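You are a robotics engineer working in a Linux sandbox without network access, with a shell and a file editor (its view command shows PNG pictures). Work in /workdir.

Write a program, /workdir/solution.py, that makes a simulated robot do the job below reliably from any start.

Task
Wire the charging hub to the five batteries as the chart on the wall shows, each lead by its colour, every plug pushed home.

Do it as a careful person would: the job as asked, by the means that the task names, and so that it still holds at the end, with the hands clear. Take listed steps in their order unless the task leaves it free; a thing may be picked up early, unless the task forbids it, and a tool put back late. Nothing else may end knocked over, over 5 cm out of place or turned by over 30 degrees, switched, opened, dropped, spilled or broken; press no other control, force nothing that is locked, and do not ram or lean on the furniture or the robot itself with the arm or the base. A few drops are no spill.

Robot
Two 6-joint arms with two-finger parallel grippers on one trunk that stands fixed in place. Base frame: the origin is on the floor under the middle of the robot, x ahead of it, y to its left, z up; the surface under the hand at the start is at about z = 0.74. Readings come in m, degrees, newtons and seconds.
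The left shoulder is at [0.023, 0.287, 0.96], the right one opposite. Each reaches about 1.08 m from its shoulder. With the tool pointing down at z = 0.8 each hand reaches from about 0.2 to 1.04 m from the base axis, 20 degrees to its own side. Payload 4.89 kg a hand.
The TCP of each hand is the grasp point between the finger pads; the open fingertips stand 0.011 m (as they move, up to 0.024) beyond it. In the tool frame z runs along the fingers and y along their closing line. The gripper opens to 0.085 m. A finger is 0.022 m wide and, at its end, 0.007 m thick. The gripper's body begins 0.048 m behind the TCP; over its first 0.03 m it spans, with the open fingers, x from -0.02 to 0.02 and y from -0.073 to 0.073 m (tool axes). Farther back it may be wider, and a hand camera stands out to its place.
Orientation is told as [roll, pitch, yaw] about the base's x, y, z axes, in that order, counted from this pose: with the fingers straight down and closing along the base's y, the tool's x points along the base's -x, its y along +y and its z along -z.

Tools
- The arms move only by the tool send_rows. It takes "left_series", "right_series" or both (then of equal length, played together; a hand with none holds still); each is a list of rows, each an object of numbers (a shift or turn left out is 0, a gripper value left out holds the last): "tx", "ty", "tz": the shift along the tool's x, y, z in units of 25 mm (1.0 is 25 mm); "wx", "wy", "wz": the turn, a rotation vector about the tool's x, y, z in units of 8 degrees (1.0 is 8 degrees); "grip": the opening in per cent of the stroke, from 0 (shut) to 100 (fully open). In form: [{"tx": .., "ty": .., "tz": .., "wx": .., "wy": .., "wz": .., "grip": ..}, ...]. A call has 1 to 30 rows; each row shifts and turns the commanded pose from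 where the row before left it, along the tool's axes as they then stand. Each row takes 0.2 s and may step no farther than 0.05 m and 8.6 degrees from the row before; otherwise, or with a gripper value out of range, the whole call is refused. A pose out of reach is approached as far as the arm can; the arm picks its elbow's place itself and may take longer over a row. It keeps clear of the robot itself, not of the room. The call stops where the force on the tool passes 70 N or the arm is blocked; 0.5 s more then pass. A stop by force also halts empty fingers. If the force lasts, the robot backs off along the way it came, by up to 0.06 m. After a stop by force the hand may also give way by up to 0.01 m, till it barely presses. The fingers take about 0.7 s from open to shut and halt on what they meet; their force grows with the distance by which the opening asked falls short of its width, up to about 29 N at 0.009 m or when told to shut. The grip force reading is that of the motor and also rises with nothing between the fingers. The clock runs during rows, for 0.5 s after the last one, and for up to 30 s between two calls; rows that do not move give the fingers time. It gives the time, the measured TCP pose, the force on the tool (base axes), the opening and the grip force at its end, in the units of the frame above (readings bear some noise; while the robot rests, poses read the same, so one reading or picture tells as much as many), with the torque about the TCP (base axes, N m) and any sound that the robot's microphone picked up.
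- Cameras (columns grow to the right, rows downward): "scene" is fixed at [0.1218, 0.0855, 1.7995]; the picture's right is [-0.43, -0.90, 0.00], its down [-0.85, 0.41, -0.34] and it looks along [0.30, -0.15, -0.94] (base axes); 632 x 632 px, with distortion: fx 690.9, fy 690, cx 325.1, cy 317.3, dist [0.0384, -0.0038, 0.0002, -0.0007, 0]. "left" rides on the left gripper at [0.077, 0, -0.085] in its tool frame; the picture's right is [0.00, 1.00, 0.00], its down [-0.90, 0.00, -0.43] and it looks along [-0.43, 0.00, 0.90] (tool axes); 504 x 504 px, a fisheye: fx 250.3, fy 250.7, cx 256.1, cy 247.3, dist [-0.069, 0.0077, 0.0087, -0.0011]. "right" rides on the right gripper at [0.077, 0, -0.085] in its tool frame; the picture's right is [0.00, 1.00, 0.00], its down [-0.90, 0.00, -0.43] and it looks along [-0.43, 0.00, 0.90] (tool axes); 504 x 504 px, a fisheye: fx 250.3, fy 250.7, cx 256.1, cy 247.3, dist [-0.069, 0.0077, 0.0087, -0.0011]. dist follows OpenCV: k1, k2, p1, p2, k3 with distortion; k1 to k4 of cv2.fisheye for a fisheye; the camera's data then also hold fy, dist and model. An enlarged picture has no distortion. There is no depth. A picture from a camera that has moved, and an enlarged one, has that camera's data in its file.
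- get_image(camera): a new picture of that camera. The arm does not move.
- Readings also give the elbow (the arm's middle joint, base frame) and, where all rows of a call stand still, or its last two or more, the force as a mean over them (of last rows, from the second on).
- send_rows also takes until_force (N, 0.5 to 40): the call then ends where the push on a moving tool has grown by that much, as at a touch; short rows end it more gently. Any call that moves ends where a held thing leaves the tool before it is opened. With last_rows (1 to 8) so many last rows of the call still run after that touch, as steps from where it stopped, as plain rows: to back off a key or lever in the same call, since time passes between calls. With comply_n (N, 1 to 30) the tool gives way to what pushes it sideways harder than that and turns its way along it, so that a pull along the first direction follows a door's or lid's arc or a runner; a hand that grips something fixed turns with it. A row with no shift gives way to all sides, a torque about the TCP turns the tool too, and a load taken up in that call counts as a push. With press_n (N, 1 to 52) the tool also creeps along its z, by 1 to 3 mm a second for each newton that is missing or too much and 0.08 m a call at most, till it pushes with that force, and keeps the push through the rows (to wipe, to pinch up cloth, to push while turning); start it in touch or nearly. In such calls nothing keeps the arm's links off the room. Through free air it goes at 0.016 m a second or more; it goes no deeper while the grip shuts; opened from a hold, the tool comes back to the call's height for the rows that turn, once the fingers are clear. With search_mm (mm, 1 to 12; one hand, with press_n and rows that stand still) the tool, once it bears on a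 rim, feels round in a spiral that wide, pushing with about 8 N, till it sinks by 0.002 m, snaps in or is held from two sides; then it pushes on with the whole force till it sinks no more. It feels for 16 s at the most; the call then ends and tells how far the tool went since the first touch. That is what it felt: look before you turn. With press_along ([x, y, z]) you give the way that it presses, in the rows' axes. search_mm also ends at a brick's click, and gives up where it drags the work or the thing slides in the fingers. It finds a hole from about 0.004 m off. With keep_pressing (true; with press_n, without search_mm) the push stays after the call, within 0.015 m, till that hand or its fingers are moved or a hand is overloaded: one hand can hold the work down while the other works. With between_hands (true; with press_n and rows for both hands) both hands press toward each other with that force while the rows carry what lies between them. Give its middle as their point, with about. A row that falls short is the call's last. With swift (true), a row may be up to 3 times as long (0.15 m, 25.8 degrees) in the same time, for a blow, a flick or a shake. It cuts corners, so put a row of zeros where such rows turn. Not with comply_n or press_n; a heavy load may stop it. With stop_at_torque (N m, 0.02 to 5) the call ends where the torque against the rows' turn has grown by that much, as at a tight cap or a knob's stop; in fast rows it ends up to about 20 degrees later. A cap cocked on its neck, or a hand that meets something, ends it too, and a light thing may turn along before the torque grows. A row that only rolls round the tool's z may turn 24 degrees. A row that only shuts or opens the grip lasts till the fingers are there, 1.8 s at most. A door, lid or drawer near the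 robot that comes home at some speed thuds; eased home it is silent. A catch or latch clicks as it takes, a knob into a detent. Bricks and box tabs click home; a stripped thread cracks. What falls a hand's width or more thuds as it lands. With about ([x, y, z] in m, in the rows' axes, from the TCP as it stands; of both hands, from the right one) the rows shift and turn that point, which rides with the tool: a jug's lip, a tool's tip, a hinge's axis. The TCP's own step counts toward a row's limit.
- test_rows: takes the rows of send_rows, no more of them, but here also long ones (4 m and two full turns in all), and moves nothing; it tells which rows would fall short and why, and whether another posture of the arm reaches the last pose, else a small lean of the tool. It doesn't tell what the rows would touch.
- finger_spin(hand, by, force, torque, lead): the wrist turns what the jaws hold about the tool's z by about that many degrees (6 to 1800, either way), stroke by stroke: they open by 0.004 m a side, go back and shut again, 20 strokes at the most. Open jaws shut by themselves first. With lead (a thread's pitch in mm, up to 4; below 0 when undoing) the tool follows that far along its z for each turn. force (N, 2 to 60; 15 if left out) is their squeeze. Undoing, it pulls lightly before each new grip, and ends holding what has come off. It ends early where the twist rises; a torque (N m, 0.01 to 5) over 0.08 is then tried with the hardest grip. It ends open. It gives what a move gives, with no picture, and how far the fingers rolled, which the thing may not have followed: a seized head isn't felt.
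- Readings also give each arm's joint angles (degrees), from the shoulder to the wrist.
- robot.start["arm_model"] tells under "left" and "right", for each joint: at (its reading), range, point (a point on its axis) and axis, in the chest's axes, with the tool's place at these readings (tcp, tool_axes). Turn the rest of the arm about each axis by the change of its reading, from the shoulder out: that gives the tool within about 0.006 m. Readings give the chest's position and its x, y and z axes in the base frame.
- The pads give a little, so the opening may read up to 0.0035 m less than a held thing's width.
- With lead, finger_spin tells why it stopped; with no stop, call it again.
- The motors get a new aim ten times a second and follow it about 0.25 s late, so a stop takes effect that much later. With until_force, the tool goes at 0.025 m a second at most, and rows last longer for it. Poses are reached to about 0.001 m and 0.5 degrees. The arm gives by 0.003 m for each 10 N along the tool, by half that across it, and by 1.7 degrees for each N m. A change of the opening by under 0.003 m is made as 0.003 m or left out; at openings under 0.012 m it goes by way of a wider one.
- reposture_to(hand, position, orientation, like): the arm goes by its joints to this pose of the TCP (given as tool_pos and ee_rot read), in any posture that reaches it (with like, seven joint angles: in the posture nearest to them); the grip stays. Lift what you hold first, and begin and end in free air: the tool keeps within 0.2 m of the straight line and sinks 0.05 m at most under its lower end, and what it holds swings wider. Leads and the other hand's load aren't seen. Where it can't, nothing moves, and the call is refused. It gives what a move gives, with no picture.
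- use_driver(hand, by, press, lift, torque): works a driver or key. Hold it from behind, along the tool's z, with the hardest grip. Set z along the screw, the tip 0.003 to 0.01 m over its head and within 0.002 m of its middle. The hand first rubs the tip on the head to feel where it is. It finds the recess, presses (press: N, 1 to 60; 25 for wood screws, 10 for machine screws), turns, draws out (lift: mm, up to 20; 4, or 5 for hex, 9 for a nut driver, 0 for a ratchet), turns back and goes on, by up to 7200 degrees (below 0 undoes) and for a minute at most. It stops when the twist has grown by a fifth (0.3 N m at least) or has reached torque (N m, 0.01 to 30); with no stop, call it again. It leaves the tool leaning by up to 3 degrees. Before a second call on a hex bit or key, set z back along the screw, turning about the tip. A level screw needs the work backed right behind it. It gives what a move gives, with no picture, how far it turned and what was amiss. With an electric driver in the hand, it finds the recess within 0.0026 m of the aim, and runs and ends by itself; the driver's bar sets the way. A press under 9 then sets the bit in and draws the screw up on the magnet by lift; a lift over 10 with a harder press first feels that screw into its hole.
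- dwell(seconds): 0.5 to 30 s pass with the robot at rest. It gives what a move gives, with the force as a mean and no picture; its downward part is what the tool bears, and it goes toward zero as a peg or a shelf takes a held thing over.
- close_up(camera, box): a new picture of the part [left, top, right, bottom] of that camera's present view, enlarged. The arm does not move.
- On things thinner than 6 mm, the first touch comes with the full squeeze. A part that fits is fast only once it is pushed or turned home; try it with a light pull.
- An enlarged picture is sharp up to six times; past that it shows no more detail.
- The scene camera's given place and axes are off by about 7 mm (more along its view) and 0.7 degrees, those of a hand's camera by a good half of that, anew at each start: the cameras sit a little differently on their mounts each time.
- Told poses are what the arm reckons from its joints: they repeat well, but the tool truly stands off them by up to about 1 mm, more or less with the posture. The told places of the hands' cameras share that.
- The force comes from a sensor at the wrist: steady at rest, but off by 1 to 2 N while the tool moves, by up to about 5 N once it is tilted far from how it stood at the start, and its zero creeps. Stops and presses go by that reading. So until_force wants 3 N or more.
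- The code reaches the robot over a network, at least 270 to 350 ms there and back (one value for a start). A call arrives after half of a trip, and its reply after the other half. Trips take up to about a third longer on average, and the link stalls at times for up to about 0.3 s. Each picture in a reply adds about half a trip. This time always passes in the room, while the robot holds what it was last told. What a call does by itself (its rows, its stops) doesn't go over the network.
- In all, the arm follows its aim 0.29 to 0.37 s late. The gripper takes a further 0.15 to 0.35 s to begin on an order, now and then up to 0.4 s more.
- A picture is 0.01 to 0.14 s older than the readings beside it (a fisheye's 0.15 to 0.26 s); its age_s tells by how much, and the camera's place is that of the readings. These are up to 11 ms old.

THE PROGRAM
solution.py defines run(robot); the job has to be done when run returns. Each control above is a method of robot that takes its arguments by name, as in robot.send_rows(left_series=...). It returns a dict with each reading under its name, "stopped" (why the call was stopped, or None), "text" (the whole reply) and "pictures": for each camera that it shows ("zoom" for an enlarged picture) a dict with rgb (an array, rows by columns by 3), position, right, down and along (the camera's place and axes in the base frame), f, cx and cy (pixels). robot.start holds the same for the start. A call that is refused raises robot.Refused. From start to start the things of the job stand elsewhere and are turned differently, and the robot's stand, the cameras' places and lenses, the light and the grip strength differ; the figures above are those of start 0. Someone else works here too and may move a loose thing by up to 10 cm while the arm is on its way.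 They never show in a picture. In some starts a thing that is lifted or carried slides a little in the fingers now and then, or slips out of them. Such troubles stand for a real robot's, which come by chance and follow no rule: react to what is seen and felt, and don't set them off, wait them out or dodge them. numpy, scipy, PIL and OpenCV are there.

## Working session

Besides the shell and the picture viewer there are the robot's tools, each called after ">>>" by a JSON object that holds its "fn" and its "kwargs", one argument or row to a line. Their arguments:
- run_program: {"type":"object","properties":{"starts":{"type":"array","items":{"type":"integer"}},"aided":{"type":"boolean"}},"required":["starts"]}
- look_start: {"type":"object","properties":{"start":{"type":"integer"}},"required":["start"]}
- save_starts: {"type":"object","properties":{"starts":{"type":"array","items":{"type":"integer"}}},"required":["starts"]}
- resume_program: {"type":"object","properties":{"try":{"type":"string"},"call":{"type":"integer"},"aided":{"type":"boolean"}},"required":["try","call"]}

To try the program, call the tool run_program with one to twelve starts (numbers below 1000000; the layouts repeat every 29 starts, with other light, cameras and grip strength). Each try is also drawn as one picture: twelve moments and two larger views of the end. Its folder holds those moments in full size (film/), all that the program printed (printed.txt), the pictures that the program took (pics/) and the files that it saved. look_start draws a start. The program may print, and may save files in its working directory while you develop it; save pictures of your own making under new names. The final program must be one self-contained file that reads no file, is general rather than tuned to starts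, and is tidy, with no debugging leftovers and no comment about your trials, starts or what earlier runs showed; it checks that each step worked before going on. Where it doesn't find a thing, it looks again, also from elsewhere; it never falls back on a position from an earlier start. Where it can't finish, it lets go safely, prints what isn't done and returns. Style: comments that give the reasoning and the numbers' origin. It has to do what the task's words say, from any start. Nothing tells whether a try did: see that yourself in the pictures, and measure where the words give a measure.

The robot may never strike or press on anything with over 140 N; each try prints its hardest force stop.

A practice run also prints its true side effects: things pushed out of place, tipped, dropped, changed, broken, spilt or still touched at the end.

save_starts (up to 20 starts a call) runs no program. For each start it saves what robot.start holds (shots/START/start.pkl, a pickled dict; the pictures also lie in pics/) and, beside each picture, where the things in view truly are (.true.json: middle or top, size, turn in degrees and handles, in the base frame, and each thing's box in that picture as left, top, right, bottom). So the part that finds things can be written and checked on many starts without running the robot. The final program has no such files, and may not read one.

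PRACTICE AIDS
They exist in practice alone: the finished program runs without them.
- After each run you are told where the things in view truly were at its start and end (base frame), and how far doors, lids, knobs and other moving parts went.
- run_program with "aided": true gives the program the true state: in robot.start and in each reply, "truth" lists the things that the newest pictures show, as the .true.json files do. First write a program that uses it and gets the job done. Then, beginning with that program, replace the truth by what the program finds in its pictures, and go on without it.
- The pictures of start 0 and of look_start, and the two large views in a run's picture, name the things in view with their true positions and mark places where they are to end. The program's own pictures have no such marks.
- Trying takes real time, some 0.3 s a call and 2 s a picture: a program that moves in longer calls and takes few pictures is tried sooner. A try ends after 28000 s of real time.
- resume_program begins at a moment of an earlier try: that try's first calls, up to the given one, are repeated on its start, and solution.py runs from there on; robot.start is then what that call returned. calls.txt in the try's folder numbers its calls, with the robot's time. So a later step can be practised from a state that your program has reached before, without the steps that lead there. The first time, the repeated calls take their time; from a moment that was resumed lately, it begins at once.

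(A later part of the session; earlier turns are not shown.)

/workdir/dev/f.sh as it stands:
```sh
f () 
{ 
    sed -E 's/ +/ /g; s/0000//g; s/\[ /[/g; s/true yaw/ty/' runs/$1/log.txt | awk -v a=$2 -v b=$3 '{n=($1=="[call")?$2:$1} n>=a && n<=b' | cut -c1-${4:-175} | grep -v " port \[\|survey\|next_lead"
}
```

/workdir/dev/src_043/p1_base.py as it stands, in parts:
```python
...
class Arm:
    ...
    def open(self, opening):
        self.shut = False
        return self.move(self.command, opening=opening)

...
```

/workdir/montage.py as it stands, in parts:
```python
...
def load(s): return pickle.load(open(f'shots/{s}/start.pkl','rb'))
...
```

>>> {"fn": "run_program", "kwargs": {
  "starts": [75,83,60,61,67,69,70,76,79,84,85,58],
  "aided": true
}}

```text
start 75: the program ran to its end; ended at 491 s after 295 calls; force stops 0; side effects: none; picture: runs/043_start75/film.png
truly, at the start (base frame, m): red lead middle [0.362, 0.097, 0.743]; red wide plug middle [0.334, 0.368, 0.744], turned 4.0 degrees; red small plug middle [0.395, -0.173, 0.744], turned -175.0 degrees; blue lead middle [0.251, -0.03, 0.742]; blue wide plug middle [0.233, 0.244, 0.744], turned 9.0 degrees; blue small plug middle [0.263, -0.303, 0.744], turned -178.0 degrees; yellow lead middle [0.35, 0.021, 0.743]; yellow wide plug middle [0.372, 0.294, 0.744], turned -7.0 degrees; yellow small plug middle [0.329, -0.251, 0.744], turned 175.0 degrees; green lead middle [0.344, 0.111, 0.743]; green wide plug middle [0.398, 0.378, 0.744], turned -8.0 degrees; green small plug middle [0.303, -0.157, 0.744], turned 169.0 degrees; orange lead middle [0.259, 0.134, 0.742]; orange wide plug middle [0.24, 0.406, 0.744], turned 8.0 degrees; orange small plug middle [0.268, -0.138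, 0.744], turned 178.0 degrees
truly, at the end (base frame, m): red lead middle [0.325, 0.076, 0.753]; red wide plug middle [0.426, 0.271, 0.776], turned -90.0 degrees; red small plug middle [0.425, -0.115, 0.776], turned -90.0 degrees; blue lead middle [0.294, 0.11, 0.754]; blue wide plug middle [0.426, 0.233, 0.776], turned -90.0 degrees; blue small plug middle [0.425, -0.003, 0.776], turned -90.0 degrees; yellow lead middle [0.342, -0.014, 0.755]; yellow wide plug middle [0.427, 0.195, 0.776], turned -90.0 degrees; yellow small plug middle [0.425, -0.227, 0.776], turned -90.0 degrees; green lead middle [0.303, 0.041, 0.753]; green wide plug middle [0.427, 0.157, 0.776], turned -90.0 degrees; green small plug middle [0.425, -0.059, 0.776], turned -90.0 degrees; orange lead middle [0.299, -0.028, 0.756]; orange wide plug middle [0.427, 0.119, 0.776], turned -90.0 degrees; orange small plug middle [0.425, -0.171, 0.776], turned -90.0 degrees
home 10 steps 12 drags 0 tows 0 putdowns 1 asides 0 snaps 10 pops 0 failedmoves 0 real 1053
   [call 257 t 432.7] STOPPED stopped in row 4 (left hand): the held thing left the tool; the commanded pose is now the measured one

start 83: the program ran to its end; ended at 426 s after 261 calls; force stops 0; side effects: none; picture: runs/043_start83/film.png
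truly, at the start (base frame, m): red lead middle [0.373, 0.002, 0.742]; red wide plug middle [0.369, 0.276, 0.744], turned 1.0 degrees; red small plug middle [0.378, -0.272, 0.744], turned -179.0 degrees; blue lead middle [0.311, -0.049, 0.742]; blue wide plug middle [0.316, 0.226, 0.744], turned -1.0 degrees; blue small plug middle [0.309, -0.322, 0.744], turned 179.0 degrees; yellow lead middle [0.412, -0.074, 0.742]; yellow wide plug middle [0.427, 0.2, 0.744], turned -3.0 degrees; yellow small plug middle [0.397, -0.347, 0.744], turned 177.0 degrees; green lead middle [0.322, -0.152, 0.743]; green wide plug middle [0.256, 0.111, 0.744], turned 26.0 degrees; green small plug middle [0.348, -0.423, 0.744], turned -175.0 degrees; orange lead middle [0.206, -0.004, 0.742]; orange wide plug middle [0.207, 0.27, 0.744], turned 0.0 degrees; orange small plug middle [0.206, -0.277, 0.744], turned 180.0 degrees
truly, at the end (base frame, m): red lead middle [0.333, -0.068, 0.752]; red wide plug middle [0.426, 0.121, 0.776], turned -90.0 degrees; red small plug middle [0.425, -0.265, 0.776], turned -90.0 degrees; blue lead middle [0.3, -0.06, 0.754]; blue wide plug middle [0.427, 0.083, 0.776], turned -90.0 degrees; blue small plug middle [0.425, -0.153, 0.776], turned -90.0 degrees; yellow lead middle [0.34, -0.165, 0.753]; yellow wide plug middle [0.426, 0.045, 0.776], turned -90.0 degrees; yellow small plug middle [0.425, -0.377, 0.776], turned -90.0 degrees; green lead middle [0.291, -0.091, 0.754]; green wide plug middle [0.427, 0.007, 0.776], turned -90.0 degrees; green small plug middle [0.425, -0.209, 0.776], turned -90.0 degrees; orange lead middle [0.299, -0.175, 0.756]; orange wide plug middle [0.427, -0.031, 0.776], turned -90.0 degrees; orange small plug middle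 [0.425, -0.321, 0.776], turned -90.0 degrees
home 10 steps 11 drags 0 tows 0 putdowns 0 asides 0 snaps 10 pops 0 failedmoves 1 real 891

start 60: the program ran to its end; ended at 561 s after 337 calls; force stops 0; side effects: none; picture: runs/043_start60/film.png
truly, at the start (base frame, m): red lead middle [0.464, 0.058, 0.742]; red wide plug middle [0.485, 0.331, 0.744], turned -4.0 degrees; red small plug middle [0.444, -0.215, 0.744], turned 176.0 degrees; blue lead middle [0.276, -0.046, 0.742]; blue wide plug middle [0.261, 0.228, 0.744], turned 3.0 degrees; blue small plug middle [0.291, -0.319, 0.744], turned -177.0 degrees; yellow lead middle [0.429, -0.034, 0.742]; yellow wide plug middle [0.433, 0.241, 0.744], turned -1.0 degrees; yellow small plug middle [0.429, -0.307, 0.744], turned 178.0 degrees; green lead middle [0.39, -0.104, 0.742]; green wide plug middle [0.38, 0.17, 0.744], turned -5.0 degrees; green small plug middle [0.425, -0.374, 0.744], turned -166.0 degrees; orange lead middle [0.34, 0.07, 0.742]; orange wide plug middle [0.355, 0.344, 0.744], turned -3.0 degrees; orange small plug middle [0.325, -0.203, 0.744], turned 177.0 degrees
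truly, at the end (base frame, m): red lead middle [0.381, 0.034, 0.751]; red wide plug middle [0.477, 0.221, 0.776], turned -90.0 degrees; red small plug middle [0.475, -0.165, 0.776], turned -90.0 degrees; blue lead middle [0.342, 0.065, 0.755]; blue wide plug middle [0.477, 0.183, 0.776], turned -90.0 degrees; blue small plug middle [0.475, -0.053, 0.776], turned -90.0 degrees; yellow lead middle [0.39, -0.065, 0.754]; yellow wide plug middle [0.477, 0.145, 0.776], turned -90.0 degrees; yellow small plug middle [0.475, -0.277, 0.776], turned -90.0 degrees; green lead middle [0.342, -0.002, 0.754]; green wide plug middle [0.476, 0.107, 0.776], turned -90.0 degrees; green small plug middle [0.475, -0.109, 0.776], turned -90.0 degrees; orange lead middle [0.35, -0.072, 0.755]; orange wide plug middle [0.477, 0.069, 0.776], turned -90.0 degrees; orange small plug middle [0.475, -0.221, 0.776], turned -90.0 degrees
home 10 steps 16 drags 0 tows 0 putdowns 1 asides 1 snaps 10 pops 0 failedmoves 0 real 1144

start 61: the program ran to its end; ended at 562 s after 335 calls; force stops 0; side effects: none; picture: runs/043_start61/film.png
truly, at the start (base frame, m): red lead middle [0.354, 0.098, 0.743]; red wide plug middle [0.269, 0.359, 0.744], turned 19.0 degrees; red small plug middle [0.429, -0.165, 0.745], turned -169.0 degrees; blue lead middle [0.238, -0.135, 0.742]; blue wide plug middle [0.24, 0.14, 0.744], turned 0.0 degrees; blue small plug middle [0.237, -0.408, 0.744], turned 180.0 degrees; yellow lead middle [0.412, 0.014, 0.742]; yellow wide plug middle [0.424, 0.286, 0.744], turned -2.0 degrees; yellow small plug middle [0.392, -0.254, 0.744], turned -173.0 degrees; green lead middle [0.346, -0.063, 0.742]; green wide plug middle [0.307, 0.208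, 0.744], turned 8.0 degrees; green small plug middle [0.384, -0.334, 0.744], turned -172.0 degrees; orange lead middle [0.262, 0.016, 0.743]; orange wide plug middle [0.334, 0.27, 0.746], turned -42.0 degrees; orange small plug middle [0.245, -0.255, 0.744], turned 174.0 degrees
truly, at the end (base frame, m): red lead middle [0.324, -0.021, 0.753]; red wide plug middle [0.427, 0.171, 0.776], turned -90.0 degrees; red small plug middle [0.425, -0.215, 0.776], turned -90.0 degrees; blue lead middle [0.292, 0.015, 0.755]; blue wide plug middle [0.426, 0.133, 0.776], turned -90.0 degrees; blue small plug middle [0.425, -0.103, 0.776], turned -90.0 degrees; yellow lead middle [0.345, -0.114, 0.751]; yellow wide plug middle [0.426, 0.095, 0.776], turned -90.0 degrees; yellow small plug middle [0.425, -0.327, 0.776], turned -90.0 degrees; green lead middle [0.292, -0.048, 0.754]; green wide plug middle [0.427, 0.057, 0.776], turned -90.0 degrees; green small plug middle [0.425, -0.159, 0.776], turned -90.0 degrees; orange lead middle [0.299, -0.123, 0.754]; orange wide plug middle [0.426, 0.019, 0.776], turned -90.0 degrees; orange small plug middle [0.425, -0.271, 0.776], turned -90.0 degrees
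home 10 steps 13 drags 2 tows 0 putdowns 2 asides 1 snaps 10 pops 0 failedmoves 0 real 1107
   [call 213 t 364.2] STOPPED stopped in row 5 (right hand): the held thing left the tool; the commanded pose is now the measured one
   [call 237 t 405.9] STOPPED stopped in row 4 (right hand): the held thing left the tool; the commanded pose is now the measured one
   [call 273 t 465.5] STOPPED stopped in row 1 (right hand): the held thing left the tool; the commanded pose is now the measured one

start 67: the program ran to its end; ended at 479 s after 278 calls; force stops 0; side effects: none; picture: runs/043_start67/film.png
truly, at the start (base frame, m): red lead middle [0.38, 0.149, 0.742]; red wide plug middle [0.349, 0.422, 0.744], turned 6.0 degrees; red small plug middle [0.411, -0.122, 0.745], turned 179.0 degrees; blue lead middle [0.216, -0.021, 0.742]; blue wide plug middle [0.232, 0.253, 0.744], turned -3.0 degrees; blue small plug middle [0.201, -0.294, 0.744], turned 177.0 degrees; yellow lead middle [0.406, -0.062, 0.742]; yellow wide plug middle [0.403, 0.207, 0.744], turned 11.0 degrees; yellow small plug middle [0.388, -0.33, 0.744], turned -180.0 degrees; green lead middle [0.337, 0.051, 0.743]; green wide plug middle [0.389, 0.32, 0.745], turned -19.0 degrees; green small plug middle [0.307, -0.22, 0.744], turned 174.0 degrees; orange lead middle [0.266, 0.057, 0.742]; orange wide plug middle [0.259, 0.331, 0.744], turned 1.0 degrees; orange small plug middle [0.273, -0.216, 0.744], turned -179.0 degrees
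truly, at the end (base frame, m): red lead middle [0.325, 0.08, 0.753]; red wide plug middle [0.426, 0.271, 0.776], turned -90.0 degrees; red small plug middle [0.425, -0.115, 0.776], turned -90.0 degrees; blue lead middle [0.293, 0.115, 0.754]; blue wide plug middle [0.427, 0.233, 0.776], turned -90.0 degrees; blue small plug middle [0.425, -0.003, 0.776], turned -90.0 degrees; yellow lead middle [0.343, -0.016, 0.752]; yellow wide plug middle [0.427, 0.195, 0.776], turned -90.0 degrees; yellow small plug middle [0.425, -0.227, 0.776], turned -90.0 degrees; green lead middle [0.292, 0.039, 0.754]; green wide plug middle [0.426, 0.157, 0.776], turned -90.0 degrees; green small plug middle [0.425, -0.059, 0.776], turned -90.0 degrees; orange lead middle [0.299, -0.024, 0.755]; orange wide plug middle [0.427, 0.119, 0.776], turned -90.0 degrees; orange small plug middle [0.425, -0.171, 0.776], turned -90.0 degrees
home 10 steps 12 drags 2 tows 0 putdowns 0 asides 0 snaps 10 pops 0 failedmoves 0 real 1024

start 69: the program ran to its end; ended at 540 s after 315 calls; force stops 0; side effects: none; picture: runs/043_start69/film.png
truly, at the start (base frame, m): red lead middle [0.431, -0.148, 0.742]; red wide plug middle [0.431, 0.126, 0.744], turned 0.0 degrees; red small plug middle [0.433, -0.422, 0.744], turned -180.0 degrees; blue lead middle [0.319, -0.063, 0.742]; blue wide plug middle [0.326, 0.212, 0.744], turned -2.0 degrees; blue small plug middle [0.312, -0.336, 0.744], turned 178.0 degrees; yellow lead middle [0.356, -0.13, 0.742]; yellow wide plug middle [0.351, 0.144, 0.744], turned 2.0 degrees; yellow small plug middle [0.35, -0.404, 0.744], turned 176.0 degrees; green lead middle [0.38, -0.196, 0.742]; green wide plug middle [0.395, 0.079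, 0.744], turned -3.0 degrees; green small plug middle [0.365, -0.469, 0.744], turned 177.0 degrees; orange lead middle [0.236, -0.073, 0.742]; orange wide plug middle [0.214, 0.2, 0.744], turned 5.0 degrees; orange small plug middle [0.259, -0.346, 0.744], turned -175.0 degrees
truly, at the end (base frame, m): red lead middle [0.325, -0.072, 0.754]; red wide plug middle [0.427, 0.121, 0.776], turned -90.0 degrees; red small plug middle [0.425, -0.265, 0.776], turned -90.0 degrees; blue lead middle [0.294, -0.04, 0.753]; blue wide plug middle [0.427, 0.083, 0.776], turned -90.0 degrees; blue small plug middle [0.425, -0.153, 0.776], turned -90.0 degrees; yellow lead middle [0.339, -0.167, 0.76]; yellow wide plug middle [0.426, 0.045, 0.776], turned -90.0 degrees; yellow small plug middle [0.425, -0.377, 0.776], turned -90.0 degrees; green lead middle [0.322, -0.153, 0.754]; green wide plug middle [0.426, 0.007, 0.776], turned -90.0 degrees; green small plug middle [0.425, -0.209, 0.776], turned -90.0 degrees; orange lead middle [0.299, -0.176, 0.755]; orange wide plug middle [0.427, -0.031, 0.776], turned -90.0 degrees; orange small plug middle [0.425, -0.321, 0.776], turned -90.0 degrees
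home 10 steps 17 drags 2 tows 0 putdowns 2 asides 2 snaps 10 pops 0 failedmoves 1 real 1037

start 70: the program ran to its end; ended at 478 s after 269 calls; force stops 0; side effects: none; picture: runs/043_start70/film.png
truly, at the start (base frame, m): red lead middle [0.416, 0.162, 0.742]; red wide plug middle [0.404, 0.435, 0.744], turned 5.0 degrees; red small plug middle [0.44, -0.109, 0.744], turned -177.0 degrees; blue lead middle [0.391, -0.052, 0.743]; blue wide plug middle [0.406, 0.221, 0.747], turned 2.0 degrees; blue small plug middle [0.346, -0.32, 0.744], turned 171.0 degrees; yellow lead middle [0.456, 0.039, 0.742]; yellow wide plug middle [0.443, 0.313, 0.744], turned 3.0 degrees; yellow small plug middle [0.468, -0.234, 0.744], turned -177.0 degrees; green lead middle [0.379, -0.036, 0.742]; green wide plug middle [0.357, 0.237, 0.744], turned 5.0 degrees; green small plug middle [0.405, -0.305, 0.744], turned 176.0 degrees; orange lead middle [0.307, 0.057, 0.742]; orange wide plug middle [0.286, 0.331, 0.744], turned 4.0 degrees; orange small plug middle [0.327, -0.215, 0.744], turned -176.0 degrees
truly, at the end (base frame, m): red lead middle [0.382, 0.079, 0.752]; red wide plug middle [0.476, 0.271, 0.776], turned -90.0 degrees; red small plug middle [0.475, -0.115, 0.776], turned -90.0 degrees; blue lead middle [0.347, 0.096, 0.753]; blue wide plug middle [0.476, 0.233, 0.776], turned -90.0 degrees; blue small plug middle [0.475, -0.003, 0.776], turned -90.0 degrees; yellow lead middle [0.389, -0.015, 0.754]; yellow wide plug middle [0.477, 0.195, 0.776], turned -90.0 degrees; yellow small plug middle [0.475, -0.227, 0.776], turned -90.0 degrees; green lead middle [0.343, 0.037, 0.754]; green wide plug middle [0.477, 0.157, 0.776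], turned -90.0 degrees; green small plug middle [0.475, -0.059, 0.776], turned -90.0 degrees; orange lead middle [0.351, -0.034, 0.754]; orange wide plug middle [0.477, 0.119, 0.776], turned -90.0 degrees; orange small plug middle [0.475, -0.171, 0.776], turned -90.0 degrees
home 10 steps 14 drags 1 tows 0 putdowns 0 asides 0 snaps 10 pops 0 failedmoves 0 real 953

start 76: the program ran to its end; ended at 612 s after 354 calls; force stops 0; side effects: none; picture: runs/043_start76/film.png
truly, at the start (base frame, m): red lead middle [0.355, 0.118, 0.743]; red wide plug middle [0.305, 0.388, 0.744], turned 11.0 degrees; red small plug middle [0.407, -0.149, 0.744], turned -176.0 degrees; blue lead middle [0.331, -0.027, 0.744]; blue wide plug middle [0.374, 0.241, 0.744], turned 1.0 degrees; blue small plug middle [0.254, -0.287, 0.744], turned 170.0 degrees; yellow lead middle [0.38, 0.005, 0.742]; yellow wide plug middle [0.393, 0.278, 0.744], turned -4.0 degrees; yellow small plug middle [0.37, -0.265, 0.744], turned -180.0 degrees; green lead middle [0.273, 0.056, 0.742]; green wide plug middle [0.218, 0.322, 0.744], turned 1.0 degrees; green small plug middle [0.334, -0.207, 0.744], turned -179.0 degrees; orange lead middle [0.258, 0.044, 0.743]; orange wide plug middle [0.288, 0.315, 0.744], turned -4.0 degrees; orange small plug middle [0.245, -0.227, 0.744], turned 175.0 degrees
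truly, at the end (base frame, m): red lead middle [0.325, 0.08, 0.752]; red wide plug middle [0.426, 0.271, 0.776], turned -90.0 degrees; red small plug middle [0.425, -0.115, 0.776], turned -90.0 degrees; blue lead middle [0.295, 0.105, 0.753]; blue wide plug middle [0.426, 0.233, 0.776], turned -90.0 degrees; blue small plug middle [0.425, -0.003, 0.775], turned -90.0 degrees; yellow lead middle [0.346, -0.013, 0.751]; yellow wide plug middle [0.427, 0.195, 0.776], turned -90.0 degrees; yellow small plug middle [0.425, -0.227, 0.776], turned -90.0 degrees; green lead middle [0.291, 0.042, 0.756]; green wide plug middle [0.427, 0.157, 0.776], turned -90.0 degrees; green small plug middle [0.425, -0.059, 0.776], turned -90.0 degrees; orange lead middle [0.299, -0.024, 0.755]; orange wide plug middle [0.427, 0.119, 0.776], turned -90.0 degrees; orange small plug middle [0.425, -0.171, 0.776], turned -90.0 degrees
home 10 steps 17 drags 2 tows 0 putdowns 1 asides 1 snaps 10 pops 0 failedmoves 0 real 1189

start 79: the program ran to its end; ended at 666 s after 393 calls; force stops 0; side effects: none; picture: runs/043_start79/film.png
truly, at the start (base frame, m): red lead middle [0.41, 0.008, 0.742]; red wide plug middle [0.398, 0.282, 0.744], turned 2.0 degrees; red small plug middle [0.422, -0.265, 0.744], turned -177.0 degrees; blue lead middle [0.247, -0.183, 0.742]; blue wide plug middle [0.207, 0.089, 0.744], turned 9.0 degrees; blue small plug middle [0.29, -0.453, 0.744], turned -171.0 degrees; yellow lead middle [0.378, -0.138, 0.742]; yellow wide plug middle [0.379, 0.136, 0.744], turned 4.0 degrees; yellow small plug middle [0.368, -0.411, 0.744], turned 177.0 degrees; green lead middle [0.313, -0.095, 0.742]; green wide plug middle [0.301, 0.18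, 0.744], turned 3.0 degrees; green small plug middle [0.325, -0.368, 0.744], turned -178.0 degrees; orange lead middle [0.262, -0.083, 0.742]; orange wide plug middle [0.227, 0.188, 0.744], turned 5.0 degrees; orange small plug middle [0.34, -0.341, 0.745], turned -151.0 degrees
truly, at the end (base frame, m): red lead middle [0.333, -0.019, 0.752]; red wide plug middle [0.426, 0.171, 0.776], turned -90.0 degrees; red small plug middle [0.425, -0.215, 0.776], turned -90.0 degrees; blue lead middle [0.293, 0.013, 0.753]; blue wide plug middle [0.426, 0.133, 0.777], turned -90.0 degrees; blue small plug middle [0.425, -0.103, 0.776], turned -90.0 degrees; yellow lead middle [0.34, -0.113, 0.753]; yellow wide plug middle [0.426, 0.095, 0.776], turned -90.0 degrees; yellow small plug middle [0.425, -0.327, 0.776], turned -91.0 degrees; green lead middle [0.301, -0.086, 0.755]; green wide plug middle [0.426, 0.057, 0.776], turned -90.0 degrees; green small plug middle [0.425, -0.159, 0.776], turned -90.0 degrees; orange lead middle [0.299, -0.124, 0.755]; orange wide plug middle [0.426, 0.019, 0.776], turned -90.0 degrees; orange small plug middle [0.425, -0.271, 0.776], turned -90.0 degrees
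home 10 steps 20 drags 2 tows 0 putdowns 3 asides 2 snaps 10 pops 0 failedmoves 0 real 1346
   [call 102 t 170.0] STOPPED stopped in row 1 (left hand): the held thing left the tool; the commanded pose is now the measured one
   [call 315 t 537.6] STOPPED stopped in row 7 (left hand): the held thing left the tool; the commanded pose is now the measured one

start 84: the program ran to its end; ended at 466 s after 272 calls; force stops 0; side effects: none; picture: runs/043_start84/film.png
truly, at the start (base frame, m): red lead middle [0.476, -0.176, 0.742]; red wide plug middle [0.476, 0.099, 0.744], turned 0.0 degrees; red small plug middle [0.476, -0.449, 0.744], turned -180.0 degrees; blue lead middle [0.273, -0.159, 0.742]; blue wide plug middle [0.255, 0.115, 0.744], turned 4.0 degrees; blue small plug middle [0.291, -0.431, 0.744], turned -176.0 degrees; yellow lead middle [0.405, -0.058, 0.742]; yellow wide plug middle [0.396, 0.216, 0.744], turned 2.0 degrees; yellow small plug middle [0.413, -0.331, 0.744], turned -178.0 degrees; green lead middle [0.367, -0.125, 0.742]; green wide plug middle [0.358, 0.149, 0.744], turned 2.0 degrees; green small plug middle [0.375, -0.398, 0.744], turned -178.0 degrees; orange lead middle [0.292, 0.011, 0.742]; orange wide plug middle [0.289, 0.285, 0.744], turned 1.0 degrees; orange small plug middle [0.296, -0.262, 0.744], turned -179.0 degrees
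truly, at the end (base frame, m): red lead middle [0.379, -0.074, 0.752]; red wide plug middle [0.476, 0.121, 0.776], turned -90.0 degrees; red small plug middle [0.475, -0.265, 0.776], turned -90.0 degrees; blue lead middle [0.342, -0.035, 0.756]; blue wide plug middle [0.477, 0.083, 0.776], turned -90.0 degrees; blue small plug middle [0.475, -0.153, 0.776], turned -90.0 degrees; yellow lead middle [0.391, -0.164, 0.753]; yellow wide plug middle [0.476, 0.045, 0.776], turned -90.0 degrees; yellow small plug middle [0.475, -0.377, 0.775], turned -90.0 degrees; green lead middle [0.342, -0.094, 0.754]; green wide plug middle [0.477, 0.007, 0.776], turned -90.0 degrees; green small plug middle [0.475, -0.209, 0.776], turned -90.0 degrees; orange lead middle [0.349, -0.177, 0.755]; orange wide plug middle [0.477, -0.031, 0.776], turned -90.0 degrees; orange small plug middle [0.475, -0.321, 0.776], turned -90.0 degrees
home 10 steps 14 drags 2 tows 0 putdowns 0 asides 0 snaps 10 pops 0 failedmoves 0 real 938

start 85: the program ran to its end; ended at 516 s after 294 calls; force stops 0; side effects: none; picture: runs/043_start85/film.png
truly, at the start (base frame, m): red lead middle [0.421, 0.058, 0.742]; red wide plug middle [0.43, 0.332, 0.744], turned -2.0 degrees; red small plug middle [0.426, -0.215, 0.744], turned -172.0 degrees; blue lead middle [0.219, -0.081, 0.742]; blue wide plug middle [0.219, 0.194, 0.744], turned 0.0 degrees; blue small plug middle [0.219, -0.354, 0.744], turned -180.0 degrees; yellow lead middle [0.393, -0.028, 0.742]; yellow wide plug middle [0.361, 0.245, 0.744], turned 7.0 degrees; yellow small plug middle [0.425, -0.299, 0.744], turned -173.0 degrees; green lead middle [0.312, -0.176, 0.742]; green wide plug middle [0.291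, 0.098, 0.744], turned 4.0 degrees; green small plug middle [0.333, -0.449, 0.744], turned -176.0 degrees; orange lead middle [0.263, 0.034, 0.742]; orange wide plug middle [0.277, 0.308, 0.744], turned -3.0 degrees; orange small plug middle [0.249, -0.239, 0.744], turned 177.0 degrees
truly, at the end (base frame, m): red lead middle [0.332, -0.069, 0.752]; red wide plug middle [0.426, 0.121, 0.776], turned -90.0 degrees; red small plug middle [0.425, -0.265, 0.776], turned -90.0 degrees; blue lead middle [0.292, -0.035, 0.756]; blue wide plug middle [0.426, 0.083, 0.776], turned -90.0 degrees; blue small plug middle [0.425, -0.153, 0.776], turned -90.0 degrees; yellow lead middle [0.34, -0.165, 0.754]; yellow wide plug middle [0.426, 0.045, 0.776], turned -90.0 degrees; yellow small plug middle [0.425, -0.377, 0.776], turned -90.0 degrees; green lead middle [0.292, -0.099, 0.754]; green wide plug middle [0.426, 0.007, 0.776], turned -90.0 degrees; green small plug middle [0.425, -0.209, 0.776], turned -90.0 degrees; orange lead middle [0.3, -0.177, 0.755]; orange wide plug middle [0.427, -0.031, 0.776], turned -90.0 degrees; orange small plug middle [0.425, -0.321, 0.776], turned -90.0 degrees
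home 10 steps 13 drags 2 tows 0 putdowns 1 asides 1 snaps 10 pops 0 failedmoves 0 real 986

start 58: the program ran to its end; ended at 397 s after 240 calls; force stops 0; side effects: none; picture: runs/043_start58/film.png
truly, at the start (base frame, m): red lead middle [0.41, 0.037, 0.742]; red wide plug middle [0.384, 0.31, 0.744], turned 6.0 degrees; red small plug middle [0.437, -0.235, 0.744], turned -174.0 degrees; blue lead middle [0.302, -0.145, 0.742]; blue wide plug middle [0.299, 0.129, 0.744], turned 0.0 degrees; blue small plug middle [0.302, -0.417, 0.744], turned -180.0 degrees; yellow lead middle [0.429, -0.079, 0.743]; yellow wide plug middle [0.415, 0.191, 0.744], turned 8.0 degrees; yellow small plug middle [0.426, -0.35, 0.744], turned -179.0 degrees; green lead middle [0.373, -0.151, 0.742]; green wide plug middle [0.346, 0.122, 0.744], turned 6.0 degrees; green small plug middle [0.401, -0.422, 0.744], turned -174.0 degrees; orange lead middle [0.312, 0.085, 0.743]; orange wide plug middle [0.326, 0.359, 0.744], turned -3.0 degrees; orange small plug middle [0.266, -0.181, 0.745], turned 157.0 degrees
truly, at the end (base frame, m): red lead middle [0.383, -0.024, 0.752]; red wide plug middle [0.476, 0.171, 0.776], turned -90.0 degrees; red small plug middle [0.475, -0.215, 0.776], turned -90.0 degrees; blue lead middle [0.343, 0.013, 0.755]; blue wide plug middle [0.477, 0.133, 0.776], turned -90.0 degrees; blue small plug middle [0.475, -0.103, 0.776], turned -90.0 degrees; yellow lead middle [0.389, -0.115, 0.754]; yellow wide plug middle [0.476, 0.095, 0.776], turned -90.0 degrees; yellow small plug middle [0.475, -0.327, 0.776], turned -90.0 degrees; green lead middle [0.349, -0.083, 0.754]; green wide plug middle [0.477, 0.057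, 0.776], turned -90.0 degrees; green small plug middle [0.475, -0.159, 0.776], turned -90.0 degrees; orange lead middle [0.35, -0.125, 0.754]; orange wide plug middle [0.477, 0.019, 0.776], turned -90.0 degrees; orange small plug middle [0.475, -0.271, 0.776], turned -90.0 degrees
home 10 steps 10 drags 0 tows 0 putdowns 0 asides 0 snaps 10 pops 0 failedmoves 0 real 827
```

View /workdir/runs/043_start79/film.png

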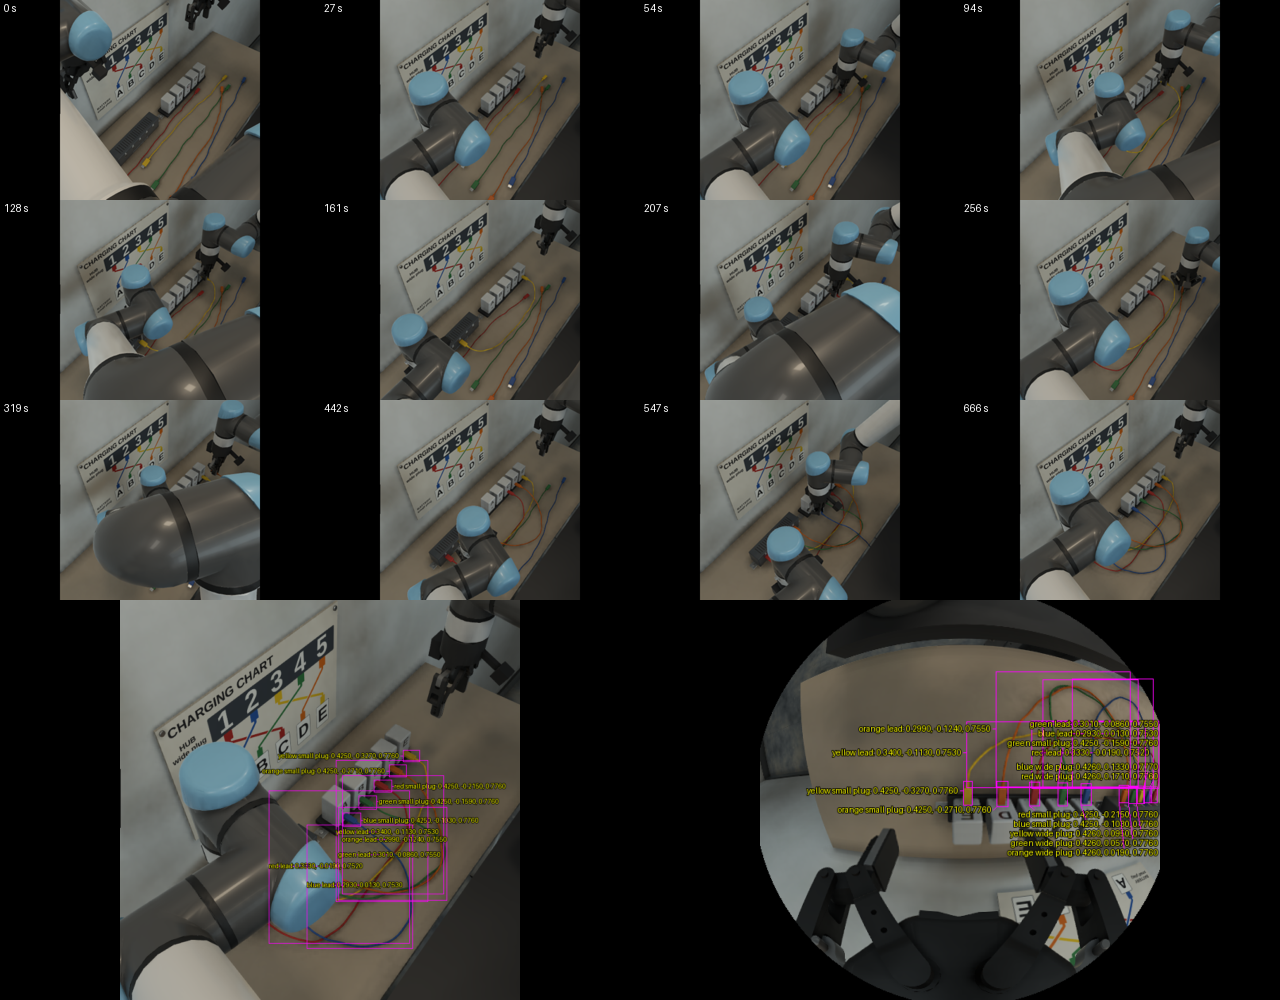

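```bash
cd /workdir; grep -h "MOVE FAILED\|FORCE STOP" runs/043_*/log.txt | cut -c1-220; echo; grep -c MISSING runs/043_*/log.txt; cat runs/043_start79/printed.txt | tail -5; grep -n "plug_in -> False" runs/04[23]_*/log.txt | cut -c1-100
```

```text
 271  474.2     MOVE FAILED make_room right <[ 322.5 -339.2  882.7] [-34.3  -5.4  26.9]> <[ 322.1 -371.7  883. ] [-34.4  -5.3  27. ]> [-0.4  1.  -1.2]
 217  363.2     MOVE FAILED make_room right <[ 309.2 -319.   883.6] [-31.7  -5.2  26.9]> <[ 309.3 -372.1  883.6] [-31.8  -5.3  26.8]> [ 0.3  0.2 -0.1]

runs/043_start58/log.txt:0
runs/043_start60/log.txt:0
runs/043_start61/log.txt:0
runs/043_start67/log.txt:0
runs/043_start69/log.txt:0
runs/043_start70/log.txt:0
runs/043_start75/log.txt:0
runs/043_start76/log.txt:0
runs/043_start79/log.txt:0
runs/043_start83/log.txt:0
runs/043_start84/log.txt:0
runs/043_start85/log.txt:0
home 10 steps 20 drags 2 tows 0 putdowns 3 asides 2 snaps 10 pops 0 failedmoves 0 real 1346
   [call 102 t 170.0] STOPPED stopped in row 1 (left hand): the held thing left the tool; the commanded pose is now the measured one
   [call 315 t 537.6] STOPPED stopped in row 7 (left hand): the held thing left the tool; the commanded pose is now the measured one
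runs/042_start52/log.txt:140: 199  348.6 plug_in -> False
runs/042_start52/log.txt:295: 357  564.0 plug_in -> False
runs/042_start52/log.txt:308: 372  588.5 plug_in -> False
runs/043_start61/log.txt:170: 237  405.9 plug_in -> False
runs/043_start75/log.txt:206: 257  432.7 plug_in -> False
runs/043_start79/log.txt:146: 205  349.3 plug_in -> False
```

```bash
cd /workdir; . dev/f.sh; f 043_start83 198 235 | cut -c1-230; echo; f 043_start79 185 215 | cut -c1-230
```

```text
 200 333.2 loose v047_examine <orange wide [206.3 270.9 744.5] a[90. 0.4 0.1]> 0.8900 err [-0.7 0.4 0.5] ty 90. tilt 90 (0.7400, 0.7490)
 203 339.5 touch_down -> -0.0006 left <[209.7 261.7 768.4] [90. 8. 14.]>
 204 340.8 light -> 0.0180 asked 0.0180 force 0.1000
 205 342.3 close -> 0.0176 40.5000 z 3.9000
 208 346.5 loose v048_examine <orange small [205.3 -278.4 744.5] a[-90.6 -0.4 0.3]> 0.8800 err [-0.7 0.6 0.5] ty -90. tilt 90 (0.7400, 0.7490)
 211 352.6 touch_down -> -0.0005 right <[208.8 -265.5 768.5] [-90.6 -8. 27. ]>
 212 354.1 light -> 0.0140 asked 0.0141 force 0.
 213 355.6 close -> 0.0136 41. z 4.1000
 214 359.3 joint False <[326.2 41. 864.6] [27.5 5. 13.9]> [0.5 -0.3 -0.3] 0.0176 <[316.3 -312. 866. ] [-31.8 -5.4 26.7]> [0. -0.1 0. ] 0.0136
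 216 362.1 pick_up -> ((left, <orange wide [3.5 -0. -25.4] a[0. -3.8 -13.8]>, <orange wide [206.3 270.9 744.5] a[90. 0.4 0.1]>))
 216 362.1 plug_in left <orange wide [3.5 -0. -25.4] a[0. -3.8 -13.8]>
 217 363.2 MOVE FAILED make_room right <[309.2 -319. 883.6] [-31.7 -5.2 26.9]> <[309.3 -372.1 883.6] [-31.8 -5.3 26.8]> [0.3 0.2 -0.1]
 219 366.0 carry -> True <[395.6 -32.1 797.9] [-0.1 3.8 13.8]>
 220 366.0 fit v049_measure_hold <orange wide [406.3 -30.6 774.8] a[-0.4 -2.3 1.2]> 0.8100 moved [1.1 -0.1 0.1] err [0.8 0.4 -0.2] ty -1. tilt 90 (0.7700, 0.7810)
 221 367.9 True tip [-5.6 0.6 -0.4] [0.3 6.3 12.8] F [-0.8 -0.8 -0.3] 0.0176
 222 369.0 True tip [-3.1 -0.1 0.6] [0.3 6.2 12.8] F [-0.2 -0.3 -0.8] 0.0176
 223 372.4 12 False tip [6. 0.4 0. ] [0.3 6. 12.7] F [0.6 0.1 -1.3] 0.0176
 [call 224 t 376.3] ['heard: snap']
 224 376.3 31 False tip [11.1 0.2 -1.4] [0.3 6.2 11.8] F [-0.6 2.3 -1.8] 0.0172
 226 379.3 plug_in -> True
 229 381.6 pick_up (<orange small [330.7 -344. 746.1] a[-33. 0. -0.]>)
 232 385.3 loose v052_examine <orange small [332.1 -343.9 744.5] a[-33. -0.5 0.6]> 0.8800 err [-0.6 1.2 0.5] ty -33. tilt 90 (0.7400, 0.7490)
 235 391.3 touch_down -> 0.0002 right <[327. -340.6 764.1] [-33. 0. 0.]>

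 185 321.7 plug_in -> True
 185 321.7 plug_in right <orange small [5.9 -0. -20. ] a[0. 0. -1.]>
 188 325.7 carry -> True <[402.3 -271.1 794.9] [0. -0. 1.]>
 189 325.7 fit v049_measure_hold <orange small [407.3 -271.8 774.3] a[-0.6 -0.6 5.1]> 0.8700 moved [-1.3 -0.2 1. ] err [-1.7 0.2 1.1] ty -1. tilt 96 (0.7660, 0.7800)
 190 327.7 True tip [-5.7 -0.4 0.5] [0. 0.7 -4.3] F [0.6 0.7 0.3] 0.0129
 191 328.8 True tip [-3.2 0.2 -0.4] [0.1 0.6 -4.2] F [0.6 0.3 0.5] 0.0129
 192 331.2 12 False tip [-1. 0.6 -1.1] [0.1 0.6 -4.8] F [0.1 0.1 0.2] 0.0129
 193 332.4 True tip [-5.5 0.6 -0.7] [0.1 0.6 -4.1] F [-1. 0.6 -0.8] 0.0129
 194 333.6 True tip [-6.3 0. 4.4] [0.1 0.6 -4.1] F [-0.4 1.2 -0.4] 0.0129
 195 335.9 4. False tip [-0.9 -0.5 5. ] [0.1 0.6 -4.4] F [-0.1 0.1 -0.8] 0.0129
 196 335.9 fit v050_measure_hold <orange small [420.6 -271.9 778.8] a[0.1 0.2 1.6]> 0.8700 moved [1. -0.2 -1. ] err [-0.4 0.1 -0.3] ty 0. tilt 91 (0.7740, 0.7840)
 197 337.7 True tip [-4.5 -0.2 4.1] [0.1 0.5 -4.4] F [0.9 0.5 -0.6] 0.0129
 198 338.9 True tip [-6.6 0. -0.1] [0.1 0.7 -6.1] F [0.2 0.6 0. ] 0.0129
 199 340.1 True tip [-2.6 0.1 -0. ] [0.1 0.7 -6.1] F [0. 1.3 0.1] 0.0129
 200 342.6 12 False tip [0.9 -0. 0.5] [0. 0.6 -6.4] F [-1.7 1. -0.4] 0.0129
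 201 343.8 True tip [-4.9 0.1 0.6] [0.1 0.7 -6.2] F [-0.8 0.1 -0.1] 0.0129
 202 344.9 True tip [-6. -0.5 4.7] [0.1 0.3 -6. ] F [0.3 0.5 -0.9] 0.0129
 203 347.4 4. False tip [0.1 0.2 4.7] [0.1 0.3 -6. ] F [-0.3 0.2 -0.4] 0.0129
 204 347.4 fit v051_measure_hold <orange small [420.6 -271.4 779.4] a[0.2 -0.2 1.2]> 0.8800 moved [0. -0.3 -0.2] err [-0.4 -0.4 -0.6] ty 0. tilt 89 (0.7760, 0.7850)
 205 349.3 True tip [-5.1 -0.2 4.6] [0.1 0.3 -5.9] F [-0.2 0.2 -0.3] 0.0129
 205 349.3 plug_in -> False
 206 350.7 put_down right <orange small [5.9 -0. -20. ] a[0. 0. -1.]> <orange small [355.2 -329.5 744.4] a[-60.1 -0. -1. ]>
 208 355.8 carry -> True <[357.7 -323.4 782.4] [-97.5 0. 1. ]>
 211 362.2 put_down -> None
 214 366.2 pick_up (<orange small [357. -334.8 746. ] a[-72. 0. -0.]>)
```

```bash
cd /workdir; grep -h "joint" runs/04[23]_*/log.txt | grep -c True; grep "joint False" runs/04[23]_*/log.txt runs/03*/log.txt | cut -c1-230; python - <<'E'
import pickle,numpy as np
s=pickle.load(open('/workdir/shots/0/start.pkl','rb'))
print(s['arm_model']['right']['point'], s['arm_model']['right']['axis'], s['arm_model']['right']['range'])
E
```

```text
111
runs/042_start52/log.txt: 333  522.1   joint False <[327.2 157.8 865. ] [68.4 -0.1  0.1]> [-1.  -0.5 -0.5] 0.0168 <[ 283.3 -257.6  864.5] [-71.1 -11.7  -0. ]> [-1.4 -0.6 -0.3] 0.0000
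runs/043_start61/log.txt: 213  364.2   joint False <[325.3 143.5 865.4] [102.9  -0.2   0.2]> [ 0.5  0.  -0.6] 0.0168 <[ 308.5 -284.5  864.1] [-77.   -7.    0.5]> [-0.2 -0.6 -0.1] 0.0000
runs/043_start69/log.txt: 268  469.6   joint False <[325.2  31.4 864.5] [33.9  3.8  0.4]> [-1.1  0.3  0.1] 0.0177 <[ 328.8 -331.1  865.2] [-34.3  -5.3  27. ]> [-1.3  1.4 -1.3] 0.0136
runs/043_start79/log.txt: 315  537.6   joint False <[242.7  49.1 864.6] [78.4  5.4  0.3]> [-0.3 -0.8  0.3] 0.0021 <[ 305.4 -365.1  864.4] [-67.3 -12.   -0.3]> [-0.8 -0.5 -0.2] 0.0136
runs/043_start83/log.txt: 214  359.3   joint False <[326.2  41.  864.6] [27.5  5.  13.9]> [ 0.5 -0.3 -0.3] 0.0176 <[ 316.3 -312.   866. ] [-31.8  -5.4  26.7]> [ 0.  -0.1  0. ] 0.0136
runs/043_start85/log.txt:  73  118.4   joint False <[378.   76.1 864.8] [20.8 -0.3 -0.1]> [-0.3  0.4 -0.1] 0.0173 <[ 371.6 -277.2  865. ] [-18.9   5.3  27.2]> [-0.5  0.9  0.5] 0.0136
runs/032_start19/log.txt: 177  298.2   joint False <[491.2 178.4 866.1] [65.1 -0.1  0.1]> [ 0.   0.4 -0.4] 0.0166 <[ 482.9 -257.7  865.1] [-66.5   6.3  -0.1]> [0.2 0.  0.4] 0.0000
runs/033_start11/log.txt: 238  384.3   joint False <[231.1 135.9 865.3] [89.7  5.7 -0. ]> [-1.2 -1.8 -0.8] 0.0171 <[ 266.3 -279.8  865. ] [-81.3  -7.4  26.9]> [ 0.4 -0.9 -0.9] 0.0000
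runs/033_start4/log.txt: 116  184.7   joint False <[562.4 250.5 865.1] [67.7  0.1  0. ]> [-0.1  0.3 -0.5] 0.0167 <[ 535.  -167.1  865.3] [-74.5  11.6  -0.1]> [-0.7  0.7 -0.4] 0.0000
[[0.06, -0.42, 0.0], [0.0434, -0.283, 0.0], [0.0434, -0.283, 0.0], [0.0512, -0.414, 0.4249], [0.4269, -0.3685, 0.3227], [0.4116, -0.2424, 0.3227], [0.5109, -0.2304, 0.2227]] [[0.0, 0.0, 1.0], [-0.1203, 0.9927, 0.0], [0.0, 0.0, 0.0], [-0.1203, 0.9927, 0.0], [0.1203, -0.9927, 0.0], [-0.9927, -0.1203, 0.0001], [-0.0001, 0.0002, -1.0]] [[-170.0, 170.0], [-95.0, 112.0], [0.0, 0.0], [2.0, 164.0], [-66.0, 273.0], [-170.0, 170.0], [-175.0, 175.0]]
```

```bash
cd /workdir; grep -n "^21[3-9]\b" runs/043_start83/calls.txt | cut -c1-600; head -3 runs/043_start83/calls.txt | cut -c1-300; . dev/f.sh; f 043_start85 60 90 | cut -c1-230
```

```text
213:213 355.6 s send_rows
214:214 359.3 s send_rows
215:215 360.8 s send_rows
216:216 362.1 s send_rows
217:217 363.2 s send_rows
218:218 363.5 s test_rows
219:219 366.0 s send_rows
1 0.2 s get_image
2 0.8 s get_image
3 3.5 s send_rows
 62 97.2 touch_down -> -0.0003 left <[361.8 239.7 764.4] [96.5 0. 0. ]>
 63 98.6 light -> 0.0168 asked 0.0170 force 0.1000
 64 100.2 close -> 0.0168 43.4000 z -0.1000
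 67 104.2 loose v029_examine <yellow small [409.4 -293. 744.7] a[-60. 0.4 -0.1]> 0.8700 err [0.4 1.7 0.7] ty -60. tilt 90 (0.7400, 0.7490)
 70 110.9 touch_down -> -0.0003 right <[400. -283.5 768.8] [-60. 8. 27.]>
 71 112.5 light -> 0.0136 asked 0.0141 force 0.4000
 72 114.2 close -> 0.0136 38.3000 z 4.3000
 73 118.4 joint False <[378. 76.1 864.8] [20.8 -0.3 -0.1]> [-0.3 0.4 -0.1] 0.0173 <[371.6 -277.2 865. ] [-18.9 5.3 27.2]> [-0.5 0.9 0.5] 0.0136
 [call 74 t 120.7] ['heard: thud']
 75 122.2 pick_up -> ((left, <yellow wide [5.7 0. -19.5] a[-0. -0. -0.]>, <yellow wide [361.1 245.6 744.8] a[96.5 -0. 0.1]>))
 75 122.2 plug_in left <yellow wide [5.7 0. -19.5] a[-0. -0. -0.]>
 77 125.1 carry -> True <[399.8 44.7 796.6] [-0.2 0. 0. ]>
 78 125.1 fit v030_measure_hold <yellow wide [405.3 45.1 776.8] a[0.1 0.2 0.7]> 0.8700 moved [0.2 0. -0.1] err [0.8 0.1 -0.2] ty 0. tilt 90 (0.7720, 0.7810)
 79 127.0 True tip [-5.9 -0.1 0.7] [-0.5 0.2 -0.6] F [-0.3 0. -0.4] 0.0173
 80 128.2 True tip [-3.4 0.3 -0.5] [-0.5 0.2 -0.6] F [-0.2 0. -0.4] 0.0173
 81 131.6 12 False tip [6.2 -0. -0.9] [-0.6 0.2 -0.6] F [-0.4 0.6 -1.4] 0.0173
 [call 82 t 135.8] ['heard: snap']
 82 135.8 31 False tip [10.6 -0. -1.1] [-0.8 0. -1.3] F [-4.2 -1.7 0.2] 0.0168
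 83 137.0 True tip [10.6 0.1 -1.1] [-0.8 -0.1 -1.3] F [-3.5 -1.6 0.1] 0.0168
 85 140.3 plug_in -> True
 88 142.6 pick_up (<yellow small [412.6 -314.3 746.4] a[-27. 0. -0.]>)
```

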